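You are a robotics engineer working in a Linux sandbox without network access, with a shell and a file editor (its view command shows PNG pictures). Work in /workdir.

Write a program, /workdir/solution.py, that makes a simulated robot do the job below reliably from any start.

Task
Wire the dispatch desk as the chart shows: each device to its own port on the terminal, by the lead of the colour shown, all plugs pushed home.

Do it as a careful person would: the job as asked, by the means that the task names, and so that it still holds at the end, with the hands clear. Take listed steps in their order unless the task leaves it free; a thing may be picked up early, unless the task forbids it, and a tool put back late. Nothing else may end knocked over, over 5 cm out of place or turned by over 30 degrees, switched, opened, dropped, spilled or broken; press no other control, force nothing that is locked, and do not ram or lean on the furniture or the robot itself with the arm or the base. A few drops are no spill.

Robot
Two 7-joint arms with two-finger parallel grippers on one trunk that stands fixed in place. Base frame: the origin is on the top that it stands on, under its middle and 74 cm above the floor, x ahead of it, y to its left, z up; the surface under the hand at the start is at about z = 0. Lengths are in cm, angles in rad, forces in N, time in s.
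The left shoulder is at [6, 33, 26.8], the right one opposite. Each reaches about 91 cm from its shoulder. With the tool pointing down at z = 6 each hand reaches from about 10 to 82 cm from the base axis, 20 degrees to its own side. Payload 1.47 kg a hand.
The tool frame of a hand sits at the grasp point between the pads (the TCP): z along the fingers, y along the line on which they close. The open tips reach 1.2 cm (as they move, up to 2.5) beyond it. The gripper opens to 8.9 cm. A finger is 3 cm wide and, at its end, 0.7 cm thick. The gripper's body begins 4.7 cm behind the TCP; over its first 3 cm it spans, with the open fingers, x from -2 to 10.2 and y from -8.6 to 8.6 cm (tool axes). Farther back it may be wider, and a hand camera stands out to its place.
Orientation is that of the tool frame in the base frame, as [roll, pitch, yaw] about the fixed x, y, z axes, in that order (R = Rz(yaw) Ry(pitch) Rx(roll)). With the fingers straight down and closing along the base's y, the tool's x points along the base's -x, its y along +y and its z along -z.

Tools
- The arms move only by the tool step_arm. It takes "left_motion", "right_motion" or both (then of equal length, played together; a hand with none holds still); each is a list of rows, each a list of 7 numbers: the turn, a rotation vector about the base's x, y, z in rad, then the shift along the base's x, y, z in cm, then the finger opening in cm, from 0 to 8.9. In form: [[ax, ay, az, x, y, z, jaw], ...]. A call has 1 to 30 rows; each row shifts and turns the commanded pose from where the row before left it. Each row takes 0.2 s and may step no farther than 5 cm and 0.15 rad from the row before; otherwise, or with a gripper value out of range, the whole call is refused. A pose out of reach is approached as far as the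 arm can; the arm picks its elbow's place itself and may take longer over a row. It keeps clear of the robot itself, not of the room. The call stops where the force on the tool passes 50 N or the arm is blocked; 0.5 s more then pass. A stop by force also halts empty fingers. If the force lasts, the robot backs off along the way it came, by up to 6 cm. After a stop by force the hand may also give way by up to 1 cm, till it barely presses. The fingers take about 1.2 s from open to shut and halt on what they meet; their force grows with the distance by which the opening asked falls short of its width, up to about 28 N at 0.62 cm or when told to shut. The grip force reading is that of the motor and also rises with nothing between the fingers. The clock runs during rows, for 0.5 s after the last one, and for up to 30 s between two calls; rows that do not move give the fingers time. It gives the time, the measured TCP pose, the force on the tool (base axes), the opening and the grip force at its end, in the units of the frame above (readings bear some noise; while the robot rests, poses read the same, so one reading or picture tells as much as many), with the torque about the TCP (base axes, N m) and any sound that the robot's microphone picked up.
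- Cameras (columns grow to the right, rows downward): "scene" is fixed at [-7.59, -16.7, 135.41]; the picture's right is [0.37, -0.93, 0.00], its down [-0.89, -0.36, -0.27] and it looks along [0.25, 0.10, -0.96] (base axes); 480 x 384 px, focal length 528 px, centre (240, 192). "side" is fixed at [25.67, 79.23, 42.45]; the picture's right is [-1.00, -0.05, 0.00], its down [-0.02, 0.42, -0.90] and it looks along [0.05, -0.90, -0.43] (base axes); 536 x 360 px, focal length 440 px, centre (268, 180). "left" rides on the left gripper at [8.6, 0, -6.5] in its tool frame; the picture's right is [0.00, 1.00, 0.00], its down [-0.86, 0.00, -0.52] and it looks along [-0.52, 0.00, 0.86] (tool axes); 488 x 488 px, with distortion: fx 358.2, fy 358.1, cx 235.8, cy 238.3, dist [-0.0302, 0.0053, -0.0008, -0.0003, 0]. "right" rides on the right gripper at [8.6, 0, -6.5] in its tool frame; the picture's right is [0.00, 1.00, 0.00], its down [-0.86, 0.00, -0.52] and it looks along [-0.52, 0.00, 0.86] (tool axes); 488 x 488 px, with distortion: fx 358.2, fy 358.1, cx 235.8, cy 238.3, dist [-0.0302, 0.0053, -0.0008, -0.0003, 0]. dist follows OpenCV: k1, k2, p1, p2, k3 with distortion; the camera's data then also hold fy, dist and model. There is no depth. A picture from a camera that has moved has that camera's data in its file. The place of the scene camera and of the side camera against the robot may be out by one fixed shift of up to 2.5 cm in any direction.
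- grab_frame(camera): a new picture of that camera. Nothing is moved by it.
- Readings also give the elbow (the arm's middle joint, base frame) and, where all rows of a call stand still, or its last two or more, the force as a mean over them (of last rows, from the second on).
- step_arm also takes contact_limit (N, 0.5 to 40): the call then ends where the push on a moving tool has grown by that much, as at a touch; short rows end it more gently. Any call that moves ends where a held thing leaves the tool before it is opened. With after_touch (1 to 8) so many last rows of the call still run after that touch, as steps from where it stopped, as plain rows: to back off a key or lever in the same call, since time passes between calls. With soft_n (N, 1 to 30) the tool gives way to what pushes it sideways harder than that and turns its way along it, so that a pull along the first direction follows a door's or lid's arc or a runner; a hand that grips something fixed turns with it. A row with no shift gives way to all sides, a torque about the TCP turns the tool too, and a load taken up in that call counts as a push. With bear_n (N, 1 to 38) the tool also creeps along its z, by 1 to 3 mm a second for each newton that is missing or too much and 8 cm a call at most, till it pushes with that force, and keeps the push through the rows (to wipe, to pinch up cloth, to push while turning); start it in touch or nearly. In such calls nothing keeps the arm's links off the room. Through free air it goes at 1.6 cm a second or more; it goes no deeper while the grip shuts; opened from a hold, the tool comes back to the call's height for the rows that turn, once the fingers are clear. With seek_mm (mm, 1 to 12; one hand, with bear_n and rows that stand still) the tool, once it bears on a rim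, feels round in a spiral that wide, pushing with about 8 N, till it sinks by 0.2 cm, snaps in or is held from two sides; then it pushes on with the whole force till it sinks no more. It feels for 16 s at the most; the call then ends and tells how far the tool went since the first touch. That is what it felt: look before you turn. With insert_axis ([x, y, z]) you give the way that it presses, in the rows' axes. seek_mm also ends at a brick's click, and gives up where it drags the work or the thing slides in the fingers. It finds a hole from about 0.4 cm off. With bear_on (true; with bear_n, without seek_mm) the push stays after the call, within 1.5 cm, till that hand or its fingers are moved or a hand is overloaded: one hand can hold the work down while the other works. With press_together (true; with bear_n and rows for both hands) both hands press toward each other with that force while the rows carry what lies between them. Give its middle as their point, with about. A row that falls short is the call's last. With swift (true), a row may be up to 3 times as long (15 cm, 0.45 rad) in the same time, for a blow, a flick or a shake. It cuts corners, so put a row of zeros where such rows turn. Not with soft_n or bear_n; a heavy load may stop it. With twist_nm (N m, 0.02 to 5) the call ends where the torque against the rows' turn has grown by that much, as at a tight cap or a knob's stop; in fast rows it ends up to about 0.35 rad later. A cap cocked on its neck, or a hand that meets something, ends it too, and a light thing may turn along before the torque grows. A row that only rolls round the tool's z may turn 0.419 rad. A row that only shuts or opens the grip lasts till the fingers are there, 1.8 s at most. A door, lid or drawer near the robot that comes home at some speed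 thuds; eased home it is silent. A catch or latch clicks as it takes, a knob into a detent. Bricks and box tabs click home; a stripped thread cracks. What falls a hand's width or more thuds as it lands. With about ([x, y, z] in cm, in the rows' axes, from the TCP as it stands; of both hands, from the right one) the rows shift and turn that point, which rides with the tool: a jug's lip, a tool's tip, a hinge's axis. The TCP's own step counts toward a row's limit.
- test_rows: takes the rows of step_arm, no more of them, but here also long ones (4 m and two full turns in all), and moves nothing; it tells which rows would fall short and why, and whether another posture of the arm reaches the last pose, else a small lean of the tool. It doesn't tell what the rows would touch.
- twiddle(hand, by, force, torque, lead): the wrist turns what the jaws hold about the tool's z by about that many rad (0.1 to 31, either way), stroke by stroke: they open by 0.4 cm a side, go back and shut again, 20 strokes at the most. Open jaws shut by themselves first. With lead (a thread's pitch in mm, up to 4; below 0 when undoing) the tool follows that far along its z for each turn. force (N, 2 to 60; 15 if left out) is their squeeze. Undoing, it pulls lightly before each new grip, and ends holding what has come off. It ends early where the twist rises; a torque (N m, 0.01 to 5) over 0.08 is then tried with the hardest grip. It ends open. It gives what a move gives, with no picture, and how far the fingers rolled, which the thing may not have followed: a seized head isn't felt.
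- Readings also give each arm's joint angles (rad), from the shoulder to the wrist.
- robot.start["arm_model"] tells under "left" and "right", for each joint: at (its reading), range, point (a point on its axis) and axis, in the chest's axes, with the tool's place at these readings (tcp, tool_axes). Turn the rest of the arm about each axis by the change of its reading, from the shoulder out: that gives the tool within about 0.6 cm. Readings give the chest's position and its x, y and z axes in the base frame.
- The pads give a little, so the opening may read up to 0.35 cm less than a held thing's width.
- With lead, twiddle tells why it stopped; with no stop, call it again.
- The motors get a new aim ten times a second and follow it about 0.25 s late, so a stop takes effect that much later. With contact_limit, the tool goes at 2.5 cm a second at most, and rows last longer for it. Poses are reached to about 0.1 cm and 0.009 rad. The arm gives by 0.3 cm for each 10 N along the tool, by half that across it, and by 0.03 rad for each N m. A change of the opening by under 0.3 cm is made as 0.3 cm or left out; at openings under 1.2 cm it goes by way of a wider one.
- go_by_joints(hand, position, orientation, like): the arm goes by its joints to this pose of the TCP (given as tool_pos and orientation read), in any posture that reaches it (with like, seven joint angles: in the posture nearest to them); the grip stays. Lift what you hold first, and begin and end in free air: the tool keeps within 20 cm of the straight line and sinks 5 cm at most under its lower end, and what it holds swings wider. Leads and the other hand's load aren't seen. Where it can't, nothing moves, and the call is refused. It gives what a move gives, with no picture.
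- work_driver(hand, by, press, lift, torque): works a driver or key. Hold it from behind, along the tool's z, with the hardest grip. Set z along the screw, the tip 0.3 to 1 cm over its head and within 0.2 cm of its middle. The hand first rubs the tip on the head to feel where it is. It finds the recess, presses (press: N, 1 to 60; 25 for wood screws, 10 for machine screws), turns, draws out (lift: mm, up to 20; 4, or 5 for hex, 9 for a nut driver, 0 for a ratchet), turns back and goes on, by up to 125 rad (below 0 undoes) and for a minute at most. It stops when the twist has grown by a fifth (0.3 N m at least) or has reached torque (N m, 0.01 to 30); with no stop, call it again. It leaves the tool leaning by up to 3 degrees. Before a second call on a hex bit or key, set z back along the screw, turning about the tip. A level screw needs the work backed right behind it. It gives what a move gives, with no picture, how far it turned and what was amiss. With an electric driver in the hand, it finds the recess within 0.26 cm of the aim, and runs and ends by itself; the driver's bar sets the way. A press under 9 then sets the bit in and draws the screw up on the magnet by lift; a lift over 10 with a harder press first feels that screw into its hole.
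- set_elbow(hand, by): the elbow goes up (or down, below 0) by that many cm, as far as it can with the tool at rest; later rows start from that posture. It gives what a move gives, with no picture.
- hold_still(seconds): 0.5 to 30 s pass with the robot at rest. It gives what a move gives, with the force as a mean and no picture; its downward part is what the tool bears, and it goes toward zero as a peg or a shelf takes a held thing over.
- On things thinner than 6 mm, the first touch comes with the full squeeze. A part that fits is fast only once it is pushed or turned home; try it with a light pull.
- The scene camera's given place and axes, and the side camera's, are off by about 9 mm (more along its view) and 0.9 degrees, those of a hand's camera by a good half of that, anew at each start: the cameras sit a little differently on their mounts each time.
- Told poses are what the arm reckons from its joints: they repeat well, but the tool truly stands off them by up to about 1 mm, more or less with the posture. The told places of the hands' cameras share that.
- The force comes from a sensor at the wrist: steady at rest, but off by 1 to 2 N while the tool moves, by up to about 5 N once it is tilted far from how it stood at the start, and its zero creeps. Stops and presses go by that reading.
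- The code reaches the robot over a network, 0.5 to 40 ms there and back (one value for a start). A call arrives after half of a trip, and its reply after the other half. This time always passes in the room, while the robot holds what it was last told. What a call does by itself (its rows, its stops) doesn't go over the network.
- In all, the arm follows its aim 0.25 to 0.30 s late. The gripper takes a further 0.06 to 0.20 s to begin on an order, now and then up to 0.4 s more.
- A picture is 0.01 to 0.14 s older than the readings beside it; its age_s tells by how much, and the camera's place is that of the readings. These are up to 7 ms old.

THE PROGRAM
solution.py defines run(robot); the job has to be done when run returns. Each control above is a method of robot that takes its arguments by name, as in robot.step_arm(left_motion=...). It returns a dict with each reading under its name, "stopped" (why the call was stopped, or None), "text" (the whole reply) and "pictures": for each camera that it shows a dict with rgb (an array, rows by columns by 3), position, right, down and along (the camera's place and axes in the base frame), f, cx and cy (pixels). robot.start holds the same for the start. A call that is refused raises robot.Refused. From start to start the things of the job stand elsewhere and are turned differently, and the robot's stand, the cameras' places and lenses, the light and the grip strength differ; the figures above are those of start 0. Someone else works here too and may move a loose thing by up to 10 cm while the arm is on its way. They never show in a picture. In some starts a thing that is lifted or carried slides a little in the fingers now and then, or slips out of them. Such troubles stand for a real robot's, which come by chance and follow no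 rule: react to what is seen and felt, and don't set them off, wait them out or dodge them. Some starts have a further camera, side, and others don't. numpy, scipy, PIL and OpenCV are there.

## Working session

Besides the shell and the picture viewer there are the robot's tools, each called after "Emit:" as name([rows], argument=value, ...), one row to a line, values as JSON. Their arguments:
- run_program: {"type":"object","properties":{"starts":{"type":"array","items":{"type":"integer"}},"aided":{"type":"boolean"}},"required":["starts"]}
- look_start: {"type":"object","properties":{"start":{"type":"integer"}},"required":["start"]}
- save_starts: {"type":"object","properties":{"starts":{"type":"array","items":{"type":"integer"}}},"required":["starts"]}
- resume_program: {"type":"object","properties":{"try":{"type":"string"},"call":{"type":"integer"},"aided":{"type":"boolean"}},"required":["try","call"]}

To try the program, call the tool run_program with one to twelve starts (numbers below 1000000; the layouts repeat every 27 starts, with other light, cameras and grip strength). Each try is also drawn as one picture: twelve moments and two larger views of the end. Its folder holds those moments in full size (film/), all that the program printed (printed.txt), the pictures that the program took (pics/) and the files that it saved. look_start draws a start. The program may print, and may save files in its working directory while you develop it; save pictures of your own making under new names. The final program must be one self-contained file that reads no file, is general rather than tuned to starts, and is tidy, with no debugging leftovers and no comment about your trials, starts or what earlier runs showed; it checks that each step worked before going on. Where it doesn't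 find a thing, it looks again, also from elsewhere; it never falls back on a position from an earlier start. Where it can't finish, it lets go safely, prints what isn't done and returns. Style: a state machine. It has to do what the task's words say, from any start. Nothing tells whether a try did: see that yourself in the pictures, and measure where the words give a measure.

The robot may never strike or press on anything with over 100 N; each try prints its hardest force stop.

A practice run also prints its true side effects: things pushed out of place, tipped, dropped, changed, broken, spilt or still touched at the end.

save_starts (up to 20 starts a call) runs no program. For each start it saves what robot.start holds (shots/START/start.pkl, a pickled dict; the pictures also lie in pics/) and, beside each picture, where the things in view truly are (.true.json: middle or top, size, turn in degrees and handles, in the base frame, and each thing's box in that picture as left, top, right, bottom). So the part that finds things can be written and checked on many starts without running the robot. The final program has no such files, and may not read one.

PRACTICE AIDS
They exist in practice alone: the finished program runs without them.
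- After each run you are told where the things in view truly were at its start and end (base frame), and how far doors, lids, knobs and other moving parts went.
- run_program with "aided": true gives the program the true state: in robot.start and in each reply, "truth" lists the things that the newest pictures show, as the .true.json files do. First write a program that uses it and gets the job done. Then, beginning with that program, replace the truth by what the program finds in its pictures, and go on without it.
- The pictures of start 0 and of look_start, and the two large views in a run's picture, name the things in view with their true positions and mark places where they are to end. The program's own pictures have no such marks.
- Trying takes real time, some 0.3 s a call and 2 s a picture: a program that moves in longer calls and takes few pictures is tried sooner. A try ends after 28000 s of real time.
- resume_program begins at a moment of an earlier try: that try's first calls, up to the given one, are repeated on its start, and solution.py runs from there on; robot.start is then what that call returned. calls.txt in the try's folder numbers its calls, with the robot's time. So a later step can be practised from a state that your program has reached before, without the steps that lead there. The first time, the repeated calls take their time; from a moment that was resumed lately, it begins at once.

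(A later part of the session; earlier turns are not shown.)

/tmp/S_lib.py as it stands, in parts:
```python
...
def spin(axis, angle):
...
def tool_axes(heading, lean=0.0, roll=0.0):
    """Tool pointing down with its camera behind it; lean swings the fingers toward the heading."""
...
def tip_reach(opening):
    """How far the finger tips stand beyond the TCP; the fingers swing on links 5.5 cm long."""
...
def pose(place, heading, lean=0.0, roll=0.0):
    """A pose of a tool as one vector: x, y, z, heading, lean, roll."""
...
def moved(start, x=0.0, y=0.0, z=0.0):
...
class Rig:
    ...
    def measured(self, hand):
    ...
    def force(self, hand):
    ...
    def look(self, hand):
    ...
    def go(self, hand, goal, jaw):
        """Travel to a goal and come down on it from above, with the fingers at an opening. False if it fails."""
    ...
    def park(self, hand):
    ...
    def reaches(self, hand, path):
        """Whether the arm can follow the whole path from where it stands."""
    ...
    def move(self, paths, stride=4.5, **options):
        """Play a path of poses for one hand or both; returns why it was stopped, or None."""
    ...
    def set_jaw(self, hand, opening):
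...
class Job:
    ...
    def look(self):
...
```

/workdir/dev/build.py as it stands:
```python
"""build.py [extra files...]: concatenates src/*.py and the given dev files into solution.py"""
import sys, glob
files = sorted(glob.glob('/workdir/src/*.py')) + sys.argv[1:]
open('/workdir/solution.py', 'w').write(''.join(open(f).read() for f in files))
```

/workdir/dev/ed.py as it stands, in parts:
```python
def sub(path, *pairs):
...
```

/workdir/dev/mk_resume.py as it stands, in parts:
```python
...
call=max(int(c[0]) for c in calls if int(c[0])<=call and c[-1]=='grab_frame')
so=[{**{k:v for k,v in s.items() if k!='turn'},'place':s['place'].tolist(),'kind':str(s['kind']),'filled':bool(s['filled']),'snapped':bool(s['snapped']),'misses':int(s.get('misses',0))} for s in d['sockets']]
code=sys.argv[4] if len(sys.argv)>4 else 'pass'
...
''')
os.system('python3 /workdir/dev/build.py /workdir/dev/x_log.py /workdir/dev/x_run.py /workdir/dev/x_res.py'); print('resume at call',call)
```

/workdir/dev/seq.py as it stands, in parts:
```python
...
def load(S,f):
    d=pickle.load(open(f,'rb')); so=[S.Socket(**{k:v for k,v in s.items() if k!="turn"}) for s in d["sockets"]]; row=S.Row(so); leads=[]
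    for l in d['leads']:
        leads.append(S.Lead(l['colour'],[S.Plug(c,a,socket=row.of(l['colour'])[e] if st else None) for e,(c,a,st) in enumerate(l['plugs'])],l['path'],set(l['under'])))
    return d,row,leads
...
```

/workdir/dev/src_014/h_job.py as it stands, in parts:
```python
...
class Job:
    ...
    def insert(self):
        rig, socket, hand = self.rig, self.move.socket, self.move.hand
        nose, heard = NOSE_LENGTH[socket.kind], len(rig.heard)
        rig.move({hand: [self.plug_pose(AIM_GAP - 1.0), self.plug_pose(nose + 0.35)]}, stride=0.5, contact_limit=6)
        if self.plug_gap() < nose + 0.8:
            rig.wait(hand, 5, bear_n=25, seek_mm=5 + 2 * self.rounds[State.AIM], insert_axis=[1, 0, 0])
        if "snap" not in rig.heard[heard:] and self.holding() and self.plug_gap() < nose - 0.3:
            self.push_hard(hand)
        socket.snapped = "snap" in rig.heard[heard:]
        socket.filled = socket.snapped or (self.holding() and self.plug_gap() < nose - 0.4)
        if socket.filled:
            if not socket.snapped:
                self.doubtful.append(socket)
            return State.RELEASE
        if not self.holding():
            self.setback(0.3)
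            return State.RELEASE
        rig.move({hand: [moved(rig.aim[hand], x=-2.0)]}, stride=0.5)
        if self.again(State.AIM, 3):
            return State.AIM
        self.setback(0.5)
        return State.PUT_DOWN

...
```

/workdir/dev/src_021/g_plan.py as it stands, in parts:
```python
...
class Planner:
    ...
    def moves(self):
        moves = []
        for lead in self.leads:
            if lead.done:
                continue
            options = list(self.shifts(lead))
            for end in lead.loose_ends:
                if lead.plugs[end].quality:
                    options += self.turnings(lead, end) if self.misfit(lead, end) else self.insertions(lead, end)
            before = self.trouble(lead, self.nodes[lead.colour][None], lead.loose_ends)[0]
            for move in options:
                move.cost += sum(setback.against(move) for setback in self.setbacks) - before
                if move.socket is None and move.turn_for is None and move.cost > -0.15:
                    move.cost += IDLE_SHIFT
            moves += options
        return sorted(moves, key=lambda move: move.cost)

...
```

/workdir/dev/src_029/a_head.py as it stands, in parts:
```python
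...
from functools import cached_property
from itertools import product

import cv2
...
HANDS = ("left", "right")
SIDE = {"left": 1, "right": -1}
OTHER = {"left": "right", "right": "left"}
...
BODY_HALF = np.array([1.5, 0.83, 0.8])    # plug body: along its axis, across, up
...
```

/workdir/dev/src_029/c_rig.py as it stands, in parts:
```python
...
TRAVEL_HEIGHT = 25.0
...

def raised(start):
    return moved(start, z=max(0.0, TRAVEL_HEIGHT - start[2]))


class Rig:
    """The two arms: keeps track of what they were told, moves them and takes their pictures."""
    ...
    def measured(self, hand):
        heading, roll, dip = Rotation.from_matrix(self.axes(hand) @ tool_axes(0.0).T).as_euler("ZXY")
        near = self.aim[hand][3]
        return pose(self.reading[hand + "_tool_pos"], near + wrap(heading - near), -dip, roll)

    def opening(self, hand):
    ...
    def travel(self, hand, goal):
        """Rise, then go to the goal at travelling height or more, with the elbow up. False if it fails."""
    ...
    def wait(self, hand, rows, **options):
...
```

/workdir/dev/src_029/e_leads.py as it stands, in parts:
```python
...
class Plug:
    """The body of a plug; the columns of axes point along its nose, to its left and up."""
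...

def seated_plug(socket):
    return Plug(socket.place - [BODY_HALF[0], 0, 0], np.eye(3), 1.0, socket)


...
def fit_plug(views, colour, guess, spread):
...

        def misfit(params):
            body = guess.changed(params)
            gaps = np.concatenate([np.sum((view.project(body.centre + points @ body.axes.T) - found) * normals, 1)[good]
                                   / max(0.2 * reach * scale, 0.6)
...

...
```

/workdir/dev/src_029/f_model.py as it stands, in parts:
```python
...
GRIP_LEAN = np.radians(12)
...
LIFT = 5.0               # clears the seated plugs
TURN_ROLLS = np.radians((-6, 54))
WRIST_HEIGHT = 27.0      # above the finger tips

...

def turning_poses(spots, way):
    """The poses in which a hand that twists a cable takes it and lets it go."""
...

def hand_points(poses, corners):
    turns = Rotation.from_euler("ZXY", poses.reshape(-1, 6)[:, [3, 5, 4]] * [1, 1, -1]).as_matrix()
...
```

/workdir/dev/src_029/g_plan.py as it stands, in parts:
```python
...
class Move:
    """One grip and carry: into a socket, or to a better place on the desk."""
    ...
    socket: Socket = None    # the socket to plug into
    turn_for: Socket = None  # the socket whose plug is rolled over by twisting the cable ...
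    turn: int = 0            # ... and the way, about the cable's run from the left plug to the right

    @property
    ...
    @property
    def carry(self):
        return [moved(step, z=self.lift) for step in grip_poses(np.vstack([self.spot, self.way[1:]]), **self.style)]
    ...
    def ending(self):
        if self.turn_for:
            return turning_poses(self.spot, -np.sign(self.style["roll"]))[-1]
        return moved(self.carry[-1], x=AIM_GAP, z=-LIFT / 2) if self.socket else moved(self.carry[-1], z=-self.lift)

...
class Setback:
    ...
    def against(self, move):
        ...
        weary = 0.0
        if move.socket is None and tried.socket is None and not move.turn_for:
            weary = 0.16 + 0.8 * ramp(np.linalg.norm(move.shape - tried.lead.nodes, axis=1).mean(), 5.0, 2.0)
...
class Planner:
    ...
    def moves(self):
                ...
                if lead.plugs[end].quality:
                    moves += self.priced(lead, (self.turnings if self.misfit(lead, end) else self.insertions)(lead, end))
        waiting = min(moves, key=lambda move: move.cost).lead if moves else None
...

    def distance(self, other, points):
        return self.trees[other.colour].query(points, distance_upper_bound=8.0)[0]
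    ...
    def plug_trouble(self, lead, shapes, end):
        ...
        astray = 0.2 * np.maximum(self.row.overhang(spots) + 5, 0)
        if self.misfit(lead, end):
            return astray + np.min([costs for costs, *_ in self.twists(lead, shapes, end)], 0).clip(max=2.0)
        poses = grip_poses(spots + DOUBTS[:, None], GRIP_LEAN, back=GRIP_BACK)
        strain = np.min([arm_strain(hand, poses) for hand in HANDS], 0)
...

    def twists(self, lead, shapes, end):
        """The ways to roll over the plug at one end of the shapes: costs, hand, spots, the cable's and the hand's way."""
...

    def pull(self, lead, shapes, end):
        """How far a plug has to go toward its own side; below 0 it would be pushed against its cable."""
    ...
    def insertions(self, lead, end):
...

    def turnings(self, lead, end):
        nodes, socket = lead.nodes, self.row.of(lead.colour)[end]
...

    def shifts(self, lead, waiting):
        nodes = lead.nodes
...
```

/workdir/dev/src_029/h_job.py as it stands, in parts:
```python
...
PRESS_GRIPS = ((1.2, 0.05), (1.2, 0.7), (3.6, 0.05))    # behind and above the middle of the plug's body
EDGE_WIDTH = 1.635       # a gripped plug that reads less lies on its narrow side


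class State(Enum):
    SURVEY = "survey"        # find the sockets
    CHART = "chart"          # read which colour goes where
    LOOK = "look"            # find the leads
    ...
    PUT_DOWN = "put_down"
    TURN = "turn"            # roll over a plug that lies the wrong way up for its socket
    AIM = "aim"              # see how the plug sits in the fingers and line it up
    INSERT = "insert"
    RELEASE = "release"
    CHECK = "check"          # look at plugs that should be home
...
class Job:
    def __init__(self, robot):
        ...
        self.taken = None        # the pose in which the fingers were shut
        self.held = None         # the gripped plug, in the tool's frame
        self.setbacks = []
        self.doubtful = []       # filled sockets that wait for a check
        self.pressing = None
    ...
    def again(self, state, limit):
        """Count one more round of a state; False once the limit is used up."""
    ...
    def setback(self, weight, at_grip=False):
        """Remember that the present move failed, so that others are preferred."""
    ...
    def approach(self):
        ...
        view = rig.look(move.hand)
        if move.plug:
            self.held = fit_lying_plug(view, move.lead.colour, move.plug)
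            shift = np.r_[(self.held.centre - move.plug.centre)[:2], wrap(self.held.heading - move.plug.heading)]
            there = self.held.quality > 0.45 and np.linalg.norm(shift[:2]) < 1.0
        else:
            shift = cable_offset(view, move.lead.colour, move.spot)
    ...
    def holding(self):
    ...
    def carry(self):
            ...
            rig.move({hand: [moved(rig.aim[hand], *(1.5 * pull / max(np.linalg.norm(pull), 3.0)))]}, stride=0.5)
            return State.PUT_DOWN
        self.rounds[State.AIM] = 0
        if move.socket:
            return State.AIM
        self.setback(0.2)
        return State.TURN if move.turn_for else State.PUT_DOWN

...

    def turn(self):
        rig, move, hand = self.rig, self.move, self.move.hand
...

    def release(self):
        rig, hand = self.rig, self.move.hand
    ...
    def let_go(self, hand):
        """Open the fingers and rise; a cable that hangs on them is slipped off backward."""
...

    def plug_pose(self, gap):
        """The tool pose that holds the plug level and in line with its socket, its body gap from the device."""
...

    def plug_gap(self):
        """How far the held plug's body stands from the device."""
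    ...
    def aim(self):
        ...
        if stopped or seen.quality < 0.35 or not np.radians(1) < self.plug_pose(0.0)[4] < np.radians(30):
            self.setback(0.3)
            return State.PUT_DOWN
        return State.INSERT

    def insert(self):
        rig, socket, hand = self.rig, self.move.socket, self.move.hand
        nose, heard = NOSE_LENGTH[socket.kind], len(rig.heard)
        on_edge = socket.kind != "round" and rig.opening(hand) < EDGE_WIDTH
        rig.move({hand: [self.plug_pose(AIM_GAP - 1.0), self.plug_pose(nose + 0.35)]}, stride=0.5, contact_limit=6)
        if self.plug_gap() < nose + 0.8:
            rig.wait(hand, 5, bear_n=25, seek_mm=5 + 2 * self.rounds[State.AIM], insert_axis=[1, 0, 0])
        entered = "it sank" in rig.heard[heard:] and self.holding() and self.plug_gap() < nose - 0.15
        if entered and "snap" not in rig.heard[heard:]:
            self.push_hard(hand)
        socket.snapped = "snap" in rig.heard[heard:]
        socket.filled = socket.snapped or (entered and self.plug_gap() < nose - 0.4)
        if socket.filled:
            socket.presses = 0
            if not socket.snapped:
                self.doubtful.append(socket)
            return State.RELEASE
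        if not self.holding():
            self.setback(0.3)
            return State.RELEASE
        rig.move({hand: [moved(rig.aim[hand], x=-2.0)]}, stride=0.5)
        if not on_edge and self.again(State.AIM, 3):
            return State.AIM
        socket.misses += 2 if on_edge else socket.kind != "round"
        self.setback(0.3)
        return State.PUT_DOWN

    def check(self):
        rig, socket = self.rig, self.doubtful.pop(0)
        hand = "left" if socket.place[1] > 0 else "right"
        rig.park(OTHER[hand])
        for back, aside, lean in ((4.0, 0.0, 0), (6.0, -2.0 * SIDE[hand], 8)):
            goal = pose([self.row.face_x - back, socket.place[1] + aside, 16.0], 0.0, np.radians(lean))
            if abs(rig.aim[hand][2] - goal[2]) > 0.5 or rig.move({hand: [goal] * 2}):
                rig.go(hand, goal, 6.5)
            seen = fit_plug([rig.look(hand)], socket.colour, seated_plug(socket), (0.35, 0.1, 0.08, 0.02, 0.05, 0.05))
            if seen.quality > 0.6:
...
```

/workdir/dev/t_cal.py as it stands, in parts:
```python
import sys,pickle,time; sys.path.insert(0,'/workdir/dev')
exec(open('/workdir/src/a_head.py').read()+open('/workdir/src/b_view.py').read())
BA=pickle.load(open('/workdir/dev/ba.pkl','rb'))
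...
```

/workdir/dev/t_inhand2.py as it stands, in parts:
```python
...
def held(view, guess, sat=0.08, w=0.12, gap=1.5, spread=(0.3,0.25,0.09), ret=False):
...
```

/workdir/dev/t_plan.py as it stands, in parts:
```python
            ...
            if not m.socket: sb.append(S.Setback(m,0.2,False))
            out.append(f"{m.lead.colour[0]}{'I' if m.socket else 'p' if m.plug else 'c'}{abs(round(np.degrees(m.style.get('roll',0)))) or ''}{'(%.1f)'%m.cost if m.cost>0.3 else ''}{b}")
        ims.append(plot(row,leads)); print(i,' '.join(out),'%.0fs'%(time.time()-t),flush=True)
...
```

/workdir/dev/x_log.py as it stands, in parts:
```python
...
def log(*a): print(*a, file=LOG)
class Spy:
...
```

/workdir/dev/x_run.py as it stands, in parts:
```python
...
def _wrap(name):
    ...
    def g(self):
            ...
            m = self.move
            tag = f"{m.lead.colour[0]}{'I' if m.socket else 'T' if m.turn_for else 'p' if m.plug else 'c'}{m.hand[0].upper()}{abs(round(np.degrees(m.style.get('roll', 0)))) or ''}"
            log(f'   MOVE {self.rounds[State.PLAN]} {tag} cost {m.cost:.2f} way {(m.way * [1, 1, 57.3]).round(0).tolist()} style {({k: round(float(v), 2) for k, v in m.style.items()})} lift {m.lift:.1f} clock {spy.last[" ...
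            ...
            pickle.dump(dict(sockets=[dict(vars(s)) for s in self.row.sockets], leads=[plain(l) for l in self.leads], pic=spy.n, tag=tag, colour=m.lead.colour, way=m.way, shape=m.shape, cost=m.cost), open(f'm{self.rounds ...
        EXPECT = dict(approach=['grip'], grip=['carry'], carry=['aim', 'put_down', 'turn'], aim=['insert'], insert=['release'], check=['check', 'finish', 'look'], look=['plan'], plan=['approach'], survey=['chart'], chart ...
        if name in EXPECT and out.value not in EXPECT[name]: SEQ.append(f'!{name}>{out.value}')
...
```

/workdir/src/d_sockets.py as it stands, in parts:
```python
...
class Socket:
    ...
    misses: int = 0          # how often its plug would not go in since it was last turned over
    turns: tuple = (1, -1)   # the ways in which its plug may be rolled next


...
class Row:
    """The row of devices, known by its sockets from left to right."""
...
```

View /workdir/dev/v/m.png

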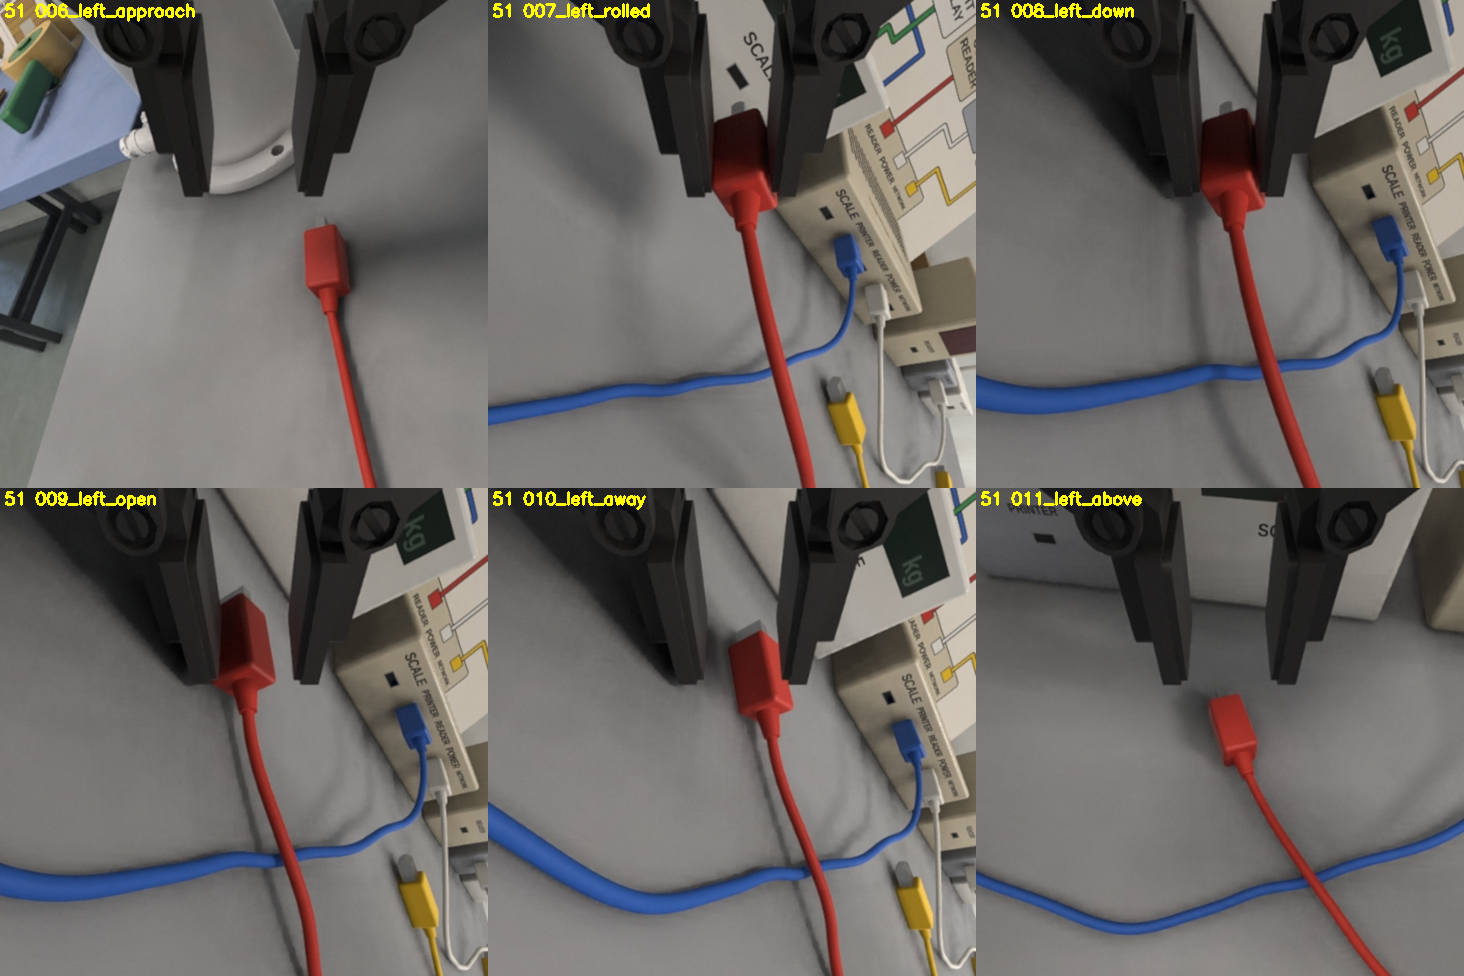

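```bash
cd /workdir; cat > dev/x_exp.py <<'EOF'

def air_pose(centre, heading, roll, lean, along, depth=0.45):
    frame = spin('z', heading) @ spin('x', roll)
    return pose(centre + frame @ [along, 0, -depth] - tip_reach(1.66) * tool_axes(heading, lean, roll)[:, 2], heading, lean, roll)
def run(robot):
    spy = Spy(robot); job = Job(spy); rig = job.rig
    for heading, leanA, along in ((0, -12, 2.3), (0, -20, 2.3), (0, 12, -4.5)):
        c = np.array([24.0, 0.0, 14.0]); h = np.radians(heading)
        A = air_pose(c, h, np.radians(-45), np.radians(leanA), along)
        B = air_pose(c, h, np.radians(45), np.radians(12), -1.1)
        back = lambda p, d: moved(p, *(-d * tool_axes(*p[3:])[:, 2]))
        rig.park('right')
        print('A', rig.go('left', A, 1.66))
        print('B', rig.go('right', back(B, 8), 2.6))
        spy.tag = 'far'; rig.look('right')
        print(rig.reaches('right', [B]), spy.tested[:400])
        print(rig.move({'right': [B]}, stride=0.5, contact_limit=4), (rig.measured('right') - B).round(2), (rig.measured('left') - A).round(2), rig.force('left'), rig.force('right'))
        spy.tag = 'near'; rig.look('right'); rig.look('left')
        print(rig.set_jaw('right', 1.66), rig.set_jaw('left', 2.6))
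        print(rig.move({'left': [back(A, 8)]}, stride=1.0))
        rig.park('left')
EOF
python3 dev/build.py dev/x_log.py dev/x_exp.py
```

```text
(no output)
```

Emit:
run_program(starts=[51])

```text
start 51: the program ran to its end; ended at 84 s after 53 calls; force stops 0; side effects: none; picture: runs/031_start51/film.png
truly, at the start (base frame, cm): blue lead middle [32.5, 0.1, 0.3]; blue plug middle [30.4, 23.5, 0.8], turned 5.0 degrees; blue plug middle [34.7, -23.2, 0.8], turned -175.0 degrees; green lead middle [16.3, -14.5, 0.3]; green plug middle [16.6, 3.4, 0.8], turned -1.0 degrees; green plug middle [16.1, -32.5, 0.8], turned 179.0 degrees; red lead middle [21.7, 13.7, 0.8]; red plug middle [23.0, 31.7, 0.8], turned -3.0 degrees; red plug middle [21.1, -4.1, 0.8], turned 177.0 degrees; white lead middle [30.4, -20.4, 0.3]; white plug middle [27.1, -1.2, 0.8], turned 10.0 degrees; white plug middle [33.6, -39.6, 0.8], turned -170.0 degrees; yellow lead middle [24.6, 22.3, 0.3]; yellow plug middle [27.3, 41.7, 0.8], turned -8.0 degrees; yellow plug middle [21.8, 2.8, 0.8], turned 172.0 degrees; wiring chart middle [63.3, -3.0, 13.3], turned -94.0 degrees
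truly, at the end (base frame, cm): blue lead middle [32.5, 0.1, 0.3]; blue plug middle [30.4, 23.5, 0.8], turned 5.0 degrees; blue plug middle [34.7, -23.2, 0.8], turned -175.0 degrees; green lead middle [16.3, -14.5, 0.3]; green plug middle [16.6, 3.4, 0.8], turned -1.0 degrees; green plug middle [16.1, -32.5, 0.8], turned 179.0 degrees; red lead middle [21.7, 13.7, 0.8]; red plug middle [23.0, 31.7, 0.8], turned -3.0 degrees; red plug middle [21.1, -4.1, 0.8], turned 177.0 degrees; white lead middle [30.4, -20.4, 0.3]; white plug middle [27.1, -1.2, 0.8], turned 10.0 degrees; white plug middle [33.6, -39.6, 0.8], turned -170.0 degrees; yellow lead middle [24.6, 22.3, 0.3]; yellow plug middle [27.3, 41.7, 0.8], turned -8.0 degrees; yellow plug middle [21.8, 2.8, 0.8], turned 172.0 degrees; wiring chart middle [63.3, -3.0, 13.3], turned -94.0 degrees
A True
B True
True every row is in reach
None [-0.05  0.04 -0.1   0.   -0.   -0.01] [ 0.01  0.03 -0.03  0.    0.    0.  ] [-0.7  0.6  0.5] [0.1 0.3 0.4]
None None
None
A True
B True
True every row is in reach
None [-0.02  0.03 -0.12 -0.   -0.   -0.  ] [-0.02  0.04 -0.04  0.    0.    0.  ] [-0.3  0.9  1. ] [0.2 0.5 0.6]
None None
None
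A True
B True
True every row is in reach
None [-0.02  0.04 -0.09 -0.   -0.   -0.  ] [ 0.03  0.03 -0.    0.   -0.    0.  ] [-1.5 -0.3 -0.3] [0.4 0.6 0.8]
None None
None
```

```bash
cd /workdir; python3 dev/pics.py 3 0.8 031_start51:0,1,2,6,7,8
```

```text
(no output)
```

View /workdir/dev/v/m.png

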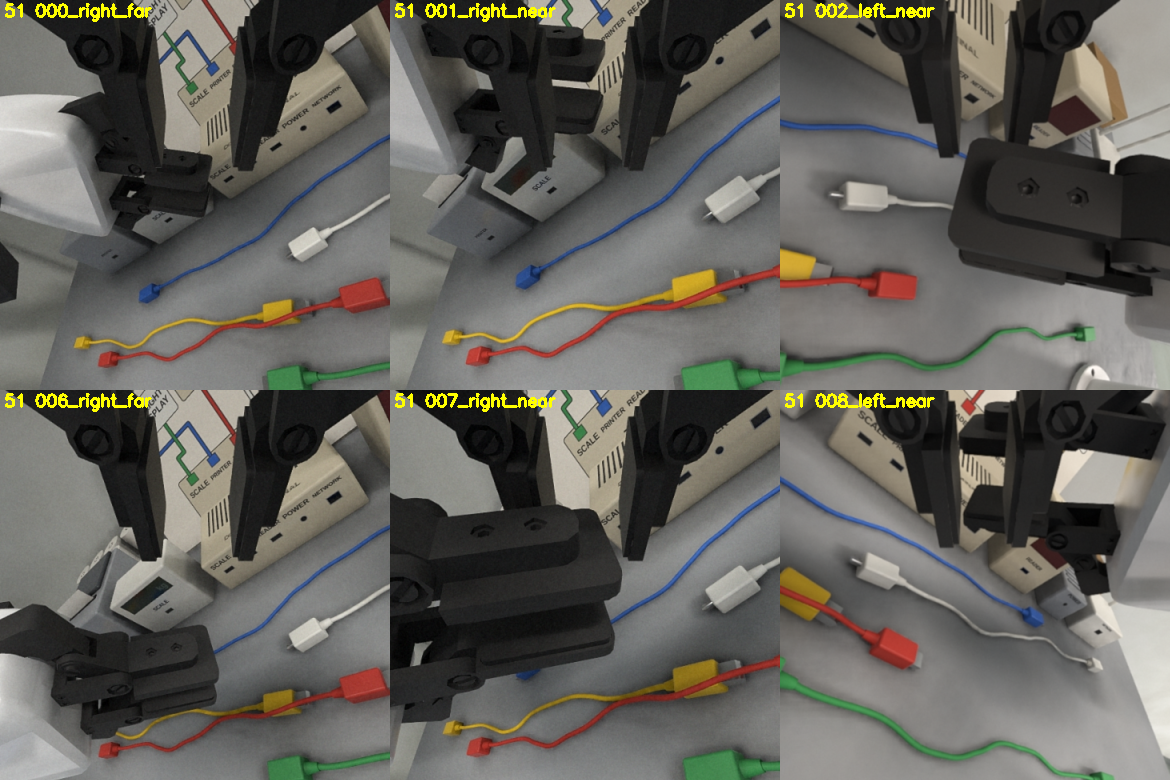

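```bash
cd /workdir; cat > /tmp/p.py <<'EOF'
import sys; sys.path.insert(0,'/workdir/dev')
from ed import sub
sub('src/c_rig.py',
('''def raised(start):''','''def backed(start, distance):
    """A pose drawn back along its fingers."""
    return moved(start, *(-distance * tool_axes(*start[3:])[:, 2]))


def raised(start):'''),
('''        heading, roll, dip = Rotation.from_matrix(self.axes(hand) @ tool_axes(0.0).T).as_euler("ZXY")
        near = self.aim[hand][3]
''','''        turned, near = self.axes(hand) @ tool_axes(0.0).T, self.aim[hand][3]
        if abs(turned[2, 1]) < 0.97:
            heading, roll, dip = Rotation.from_matrix(turned).as_euler("ZXY")
        else:    # for a hand on its side, heading and lean are one and the same
            heading, (roll, dip, _) = near, Rotation.from_matrix(spin("z", -near) @ turned).as_euler("XYZ")
'''))
sub('src/d_sockets.py',
('''    turns: tuple = (1, -1)   # the ways in which its plug may be rolled next
''','''    sense: int = 1           # the way in which its plug is turned over next
'''))
sub('src/f_model.py',
('''TURN_ROLLS = np.radians((-6, 54))
''',''),
(('def turning_poses','def hand_points'),'''def pinch_pose(centre, back, lean, roll):
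    """The tool pose for taking a plug in the air that points at the devices."""
    tips = centre + spin("x", roll) @ [-back, 0.0, -0.45]
    return backed(pose(tips, 0.0, lean, roll), tip_reach(2 * BODY_HALF[1]))


'''))
sub('src/g_plan.py',
('''    turn_for: Socket = None  # the socket whose plug is rolled over by twisting the cable ...
    turn: int = 0            # ... and the way, about the cable's run from the left plug to the right
''',''),
('''        if self.turn_for:
            return turning_poses(self.spot, -np.sign(self.style["roll"]))[-1]
''',''),
(' and not move.turn_for:',':'),
('(self.turnings if self.misfit(lead, end) else self.insertions)(lead, end)','self.insertions(lead, end)'),
(('    def misfit(','    def distance('),''),
('''        if self.misfit(lead, end):
            return astray + np.min([costs for costs, *_ in self.twists(lead, shapes, end)], 0).clip(max=2.0)
''',''),
(('    def twists(','    def pull('),''),
(('    def turnings(','    def shifts('),''))
sub('src/a_head.py',('from itertools import product\n',''))
sub('src/h_job.py',
('''EDGE_WIDTH = 1.635       # a gripped plug that reads less lies on its narrow side
''','''EDGE_WIDTH = 1.635       # a gripped plug that reads less lies on its narrow side
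PASS_BACK = 1.4          # a grip this far back leaves the front of the plug's body to the other hand
PASS_GRIPS = ((-2.15, 0.0), (PASS_BACK, GRIP_LEAN))    # back and lean: of the helping hand, of the first hand
PASS_ROLLS = np.radians((45, 90))                      # each hand's, toward its own side
PASS_JAW = 3.2
'''),
('''    TURN = "turn"            # roll over a plug that lies the wrong way up for its socket
    AIM = "aim"              # see how the plug sits in the fingers and line it up
''','''    AIM = "aim"              # see how the plug sits in the fingers and line it up
    TURN = "turn"            # roll over a plug that was taken the wrong way up for its socket
'''),
('''        self.held = None         # the gripped plug, in the tool's frame
''','''        self.held = None         # the gripped plug, in the tool's frame
        self.awry = False        # whether it has to be turned over
'''),
('''        if move.plug:
            axes = tool_axes(*self.taken[3:])
            self.held = Plug((self.held.centre - self.taken[:3]) @ axes, axes.T @ self.held.axes)
        return State.CARRY
''','''        self.awry = bool(move.socket) and (self.on_edge() or move.socket.misses >= 2)
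        if self.awry and move.style["back"] < PASS_BACK:
            move.style = {**move.style, "back": PASS_BACK}
            self.let_go(move.hand)
            return State.APPROACH
        if move.plug:
            self.held = self.held.seen_from(self.taken)
        return State.CARRY
'''),
('''    def carry(self):''','''    def on_edge(self):
        return self.move.socket.kind != "round" and self.rig.opening(self.move.hand) < EDGE_WIDTH

    def carry(self):'''),
('''        self.rounds[State.AIM] = 0
''','''        self.rounds[State.AIM] = self.rounds[State.TURN] = 0
'''),
('return State.TURN if move.turn_for else State.PUT_DOWN','return State.PUT_DOWN'),
(('    def turn(self):','    def release('),''),
(('    def plug_pose(','    def plug_gap('),'''    def holding_pose(self, centre, roll=0.0):
        """The tool pose that holds the plug level and pointing at the devices, with its middle at a point."""
        lean = np.arctan2(self.held.axes[2, 0], -self.held.axes[0, 0])
        return pose(centre - tool_axes(0.0, lean, roll) @ self.held.centre, 0.0, lean, roll)

    def plug_pose(self, gap):
        """The tool pose that holds the plug in line with its socket, its body gap from the device."""
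        return self.holding_pose(self.move.socket.place - [BODY_HALF[0] + gap, 0, 0])

'''),
('''            self.setback(0.3)
            return State.PUT_DOWN
        return State.INSERT
''','''            self.setback(0.3)
            return State.PUT_DOWN
        if self.awry:
            return State.TURN
        if self.on_edge():
            move.socket.misses += 1
            self.setback(0.3)
            return State.PUT_DOWN
        return State.INSERT

    def pass_over(self, centre, roll, back, lean):
        """Let the free hand take the plug at a point, and draw back the hand that is left empty. False if it fails."""
        rig, move, taker = self.rig, self.move, OTHER[self.move.hand]
        goal = pinch_pose(centre, back, lean, -SIDE[taker] * roll)
        rig.jaw[taker] = PASS_JAW
        if (rig.move({move.hand: [self.holding_pose(centre, -goal[5])]}, stride=0.5, contact_limit=10)
                or rig.move({taker: [backed(goal, 5.0)]}, stride=1.5)):
            return False
        if not rig.move({taker: [goal] * 2}, stride=0.5, contact_limit=4):
            rig.set_jaw(taker, 0.0)
            rig.wait(taker, 2)
        if 1.45 < rig.opening(taker) < 1.85:
            move.hand, self.held = taker, Plug(centre, spin("x", goal[5])).seen_from(goal)
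        empty = OTHER[move.hand]
        rig.set_jaw(empty, PASS_JAW)
        rig.wait(empty, 1)
        rig.move({empty: [backed(rig.aim[empty], 5.0)]}, stride=1.0)
        return move.hand == taker and self.holding()

    def turn(self):
        """Pass the plug to the other hand and back, which gives it a quarter turn in the fingers.

        The hands meet once at a right angle and once head-on; the order sets the way of the turn.
        Put down on its right side instead, a plug is thrown back by the twist in its cable.
        """
        rig, move, socket = self.rig, self.move, self.move.socket
        centre = np.array([self.row.face_x - 10, np.clip(socket.place[1], -20, 20), 11.0])
        aside = {hand: raised(pose(centre + [0, 20 * SIDE[hand], 0], 0.0)) for hand in HANDS}
        turned = (not rig.move({move.hand: [self.holding_pose(centre)]}, stride=0.5, contact_limit=6)
                  and rig.travel(OTHER[move.hand], aside[OTHER[move.hand]])
                  and all(self.pass_over(centre, roll, *grip)
                          for roll, grip in zip(PASS_ROLLS[::socket.sense * SIDE[move.hand]], PASS_GRIPS)))
        empty = OTHER[move.hand]
        if rig.aim[empty][2] < TRAVEL_HEIGHT - 1:
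            rig.move({empty: [aside[empty]]}, stride=1.5)
        rig.park(empty)
        rig.move({move.hand: [self.holding_pose(centre)]}, stride=0.5, contact_limit=10)
        if not turned:
            self.setback(0.3)
            return State.PUT_DOWN
        socket.misses, self.awry = 0, self.again(State.TURN, 2) and self.on_edge()
        return State.AIM
'''),
('''        on_edge = socket.kind != "round" and rig.opening(hand) < EDGE_WIDTH
''',''),
('if not on_edge and self.again(State.AIM, 3):','if self.again(State.AIM, 3):'),
('''        socket.misses += 2 if on_edge else socket.kind != "round"
''','''        socket.misses += socket.kind != "round"
        socket.sense *= -1 if self.rounds[State.TURN] else 1
'''))
sub('src/e_leads.py',
('''

def seated_plug(socket):''','''
    def seen_from(self, tool):
        """The plug in the frame of a tool that stands in a pose."""
        axes = tool_axes(*tool[3:])
        return Plug((self.centre - tool[:3]) @ axes, axes.T @ self.axes)


def seated_plug(socket):'''))
sub('dev/x_log.py',)
sub('dev/x_run.py',("'I' if m.socket else 'T' if m.turn_for else 'p'","'I' if m.socket else 'p'"),
("carry=['aim', 'put_down', 'turn']","carry=['aim', 'put_down'], turn=[]"))
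sub('dev/mk_resume.py',("if k!='turn'}","if k not in('turn','turns')}"))
sub('dev/seq.py',('if k!="turn"','if k not in("turn","turns")'))
EOF
python3 /tmp/p.py; grep -n "product\|turn_for\|turns" src/*.py dev/*.py | grep -v "^dev/src" | cut -c1-160
cat > dev/x_exp.py <<'EOF'

def run(robot):
    spy = Spy(robot); job = Job(spy); rig = job.rig
    job.row = Row([Socket(np.array([39.0, 0, 3.4]), 'slot')])
    real = Rig.opening
    Rig.opening = lambda s, h: 1.7 if s.jaw.get(h) == 0 else real(s, h)
    cases = CASES[int(robot.start['left_tool_pos'][0] * 100) % 1]
    for hand, y, sense in cases:
        rig.park(OTHER[hand])
        socket = Socket(np.array([39.0, y, 3.4]), 'slot', sense=sense)
        g = pinch_pose(np.array([30.0, y, 6.0]), 1.4, GRIP_LEAN, 0.0)
        rig.go(hand, g, 0.0)
        job.held = Plug(np.array([30.0, y, 6.0]), np.eye(3)).seen_from(g)
        job.move = Move(0, 0, hand, None, True, None, {}, None, 0, None, socket)
        log('CASE', hand, y, sense); t = spy.last['clock']
        print(hand, y, sense, job.turn(), round(spy.last['clock'] - t))
CASES = [[('left', 6, 1), ('right', 0, 1), ('right', -6, -1), ('left', 13, -1), ('left', 30, 1), ('right', -37, 1), ('left', -17, 1), ('right', 6, 1)]]
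EOF
python3 dev/build.py dev/x_log.py dev/x_exp.py; python3 -m pyflakes solution.py 2>/dev/null | head
```

```text
src/c_rig.py:134:        """Play a path of poses for one hand or both; returns why it was stopped, or None."""
src/e_leads.py:134:    turns = Rotation.from_rotvec(trials[:, 3:]).as_matrix()
src/e_leads.py:138:        uv = view.project(guess.centre + (trials[:, None, :3] + points @ turns.transpose(0, 2, 1)) @ guess.axes.T)
src/e_leads.py:189:    turns = Rotation.from_rotvec(changes[:, 3:]).as_matrix()
src/e_leads.py:193:        uv = view.project(guess.centre + (changes[:, None, :3] + edge @ turns.transpose(0, 2, 1)) @ guess.axes.T)
src/f_model.py:90:    turns = Rotation.from_euler("ZXY", poses.reshape(-1, 6)[:, [3, 5, 4]] * [1, 1, -1]).as_matrix()
src/f_model.py:91:    points = (corners - [0, 0, tip_reach(GRIP_JAW)]) @ turns.transpose(0, 2, 1)
src/h_job.py:37:    """A pose for looking at the devices' fronts; far out to the side it turns to keep the wrist at ease."""
dev/mk_resume.py:7:so=[{**{k:v for k,v in s.items() if k not in('turn','turns')},'place':s['place'].tolist(),'kind':str(s['kind']),'filled':bool(s['filled']),'s
dev/seq.py:5:    d=pickle.load(open(f,'rb')); so=[S.Socket(**{k:v for k,v in s.items() if k not in("turn","turns")}) for s in d["sockets"]]; row=S.Row(so); lead
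dev/t_move.py:12:    tag=f"{m.lead.colour[0]}{'I' if m.socket else 'T' if m.turn_for else 'p' if m.plug else 'c'}{m.hand[0].upper()}"; key=(tag,tuple(m.spot[:2]
dev/x_res.py:6:    job.row = Row([Socket(**{**s, 'place': np.array(s['place'])}) for s in [{'place': [39.01020283863133, 31.518171126957533, 3.235900665467743],
```

Emit:
run_program(starts=[51])

```text
start 51: the program ran to its end; ended at 237 s after 104 calls; force stops 0; side effects: none; picture: runs/032_start51/film.png
truly, at the start (base frame, cm): blue lead middle [32.5, 0.1, 0.3]; blue plug middle [30.4, 23.5, 0.8], turned 5.0 degrees; blue plug middle [34.7, -23.2, 0.8], turned -175.0 degrees; green lead middle [16.3, -14.5, 0.3]; green plug middle [16.6, 3.4, 0.8], turned -1.0 degrees; green plug middle [16.1, -32.5, 0.8], turned 179.0 degrees; red lead middle [21.7, 13.7, 0.8]; red plug middle [23.0, 31.7, 0.8], turned -3.0 degrees; red plug middle [21.1, -4.1, 0.8], turned 177.0 degrees; white lead middle [30.4, -20.4, 0.3]; white plug middle [27.1, -1.2, 0.8], turned 10.0 degrees; white plug middle [33.6, -39.6, 0.8], turned -170.0 degrees; yellow lead middle [24.6, 22.3, 0.3]; yellow plug middle [27.3, 41.7, 0.8], turned -8.0 degrees; yellow plug middle [21.8, 2.8, 0.8], turned 172.0 degrees; wiring chart middle [63.3, -3.0, 13.3], turned -94.0 degrees
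truly, at the end (base frame, cm): blue lead middle [32.5, 0.1, 0.3]; blue plug middle [30.4, 23.5, 0.8], turned 5.0 degrees; blue plug middle [34.7, -23.2, 0.8], turned -175.0 degrees; green lead middle [16.1, -14.3, 0.3]; green plug middle [16.6, 3.6, 0.8], turned -2.0 degrees; green plug middle [16.1, -32.3, 0.8], turned -178.0 degrees; red lead middle [21.7, 13.7, 0.8]; red plug middle [23.0, 31.7, 0.8], turned -3.0 degrees; red plug middle [21.1, -4.1, 0.8], turned 177.0 degrees; white lead middle [30.4, -20.4, 0.3]; white plug middle [27.1, -1.2, 0.8], turned 10.0 degrees; white plug middle [33.6, -39.6, 0.8], turned -170.0 degrees; yellow lead middle [24.4, 22.2, 0.3]; yellow plug middle [27.3, 41.5, 0.8], turned -11.0 degrees; yellow plug middle [21.8, 2.8, 0.8], turned 172.0 degrees; wiring chart middle [63.3, -3.0, 13.3], turned -94.0 degrees
left 6 1 State.PUT_DOWN 35
right 0 1 State.PUT_DOWN 24
right -6 -1 State.PUT_DOWN 36
left 13 -1 State.PUT_DOWN 11
left 30 1 State.PUT_DOWN 13
right -37 1 State.PUT_DOWN 16
left -17 1 State.PUT_DOWN 34
right 6 1 State.PUT_DOWN 21
```

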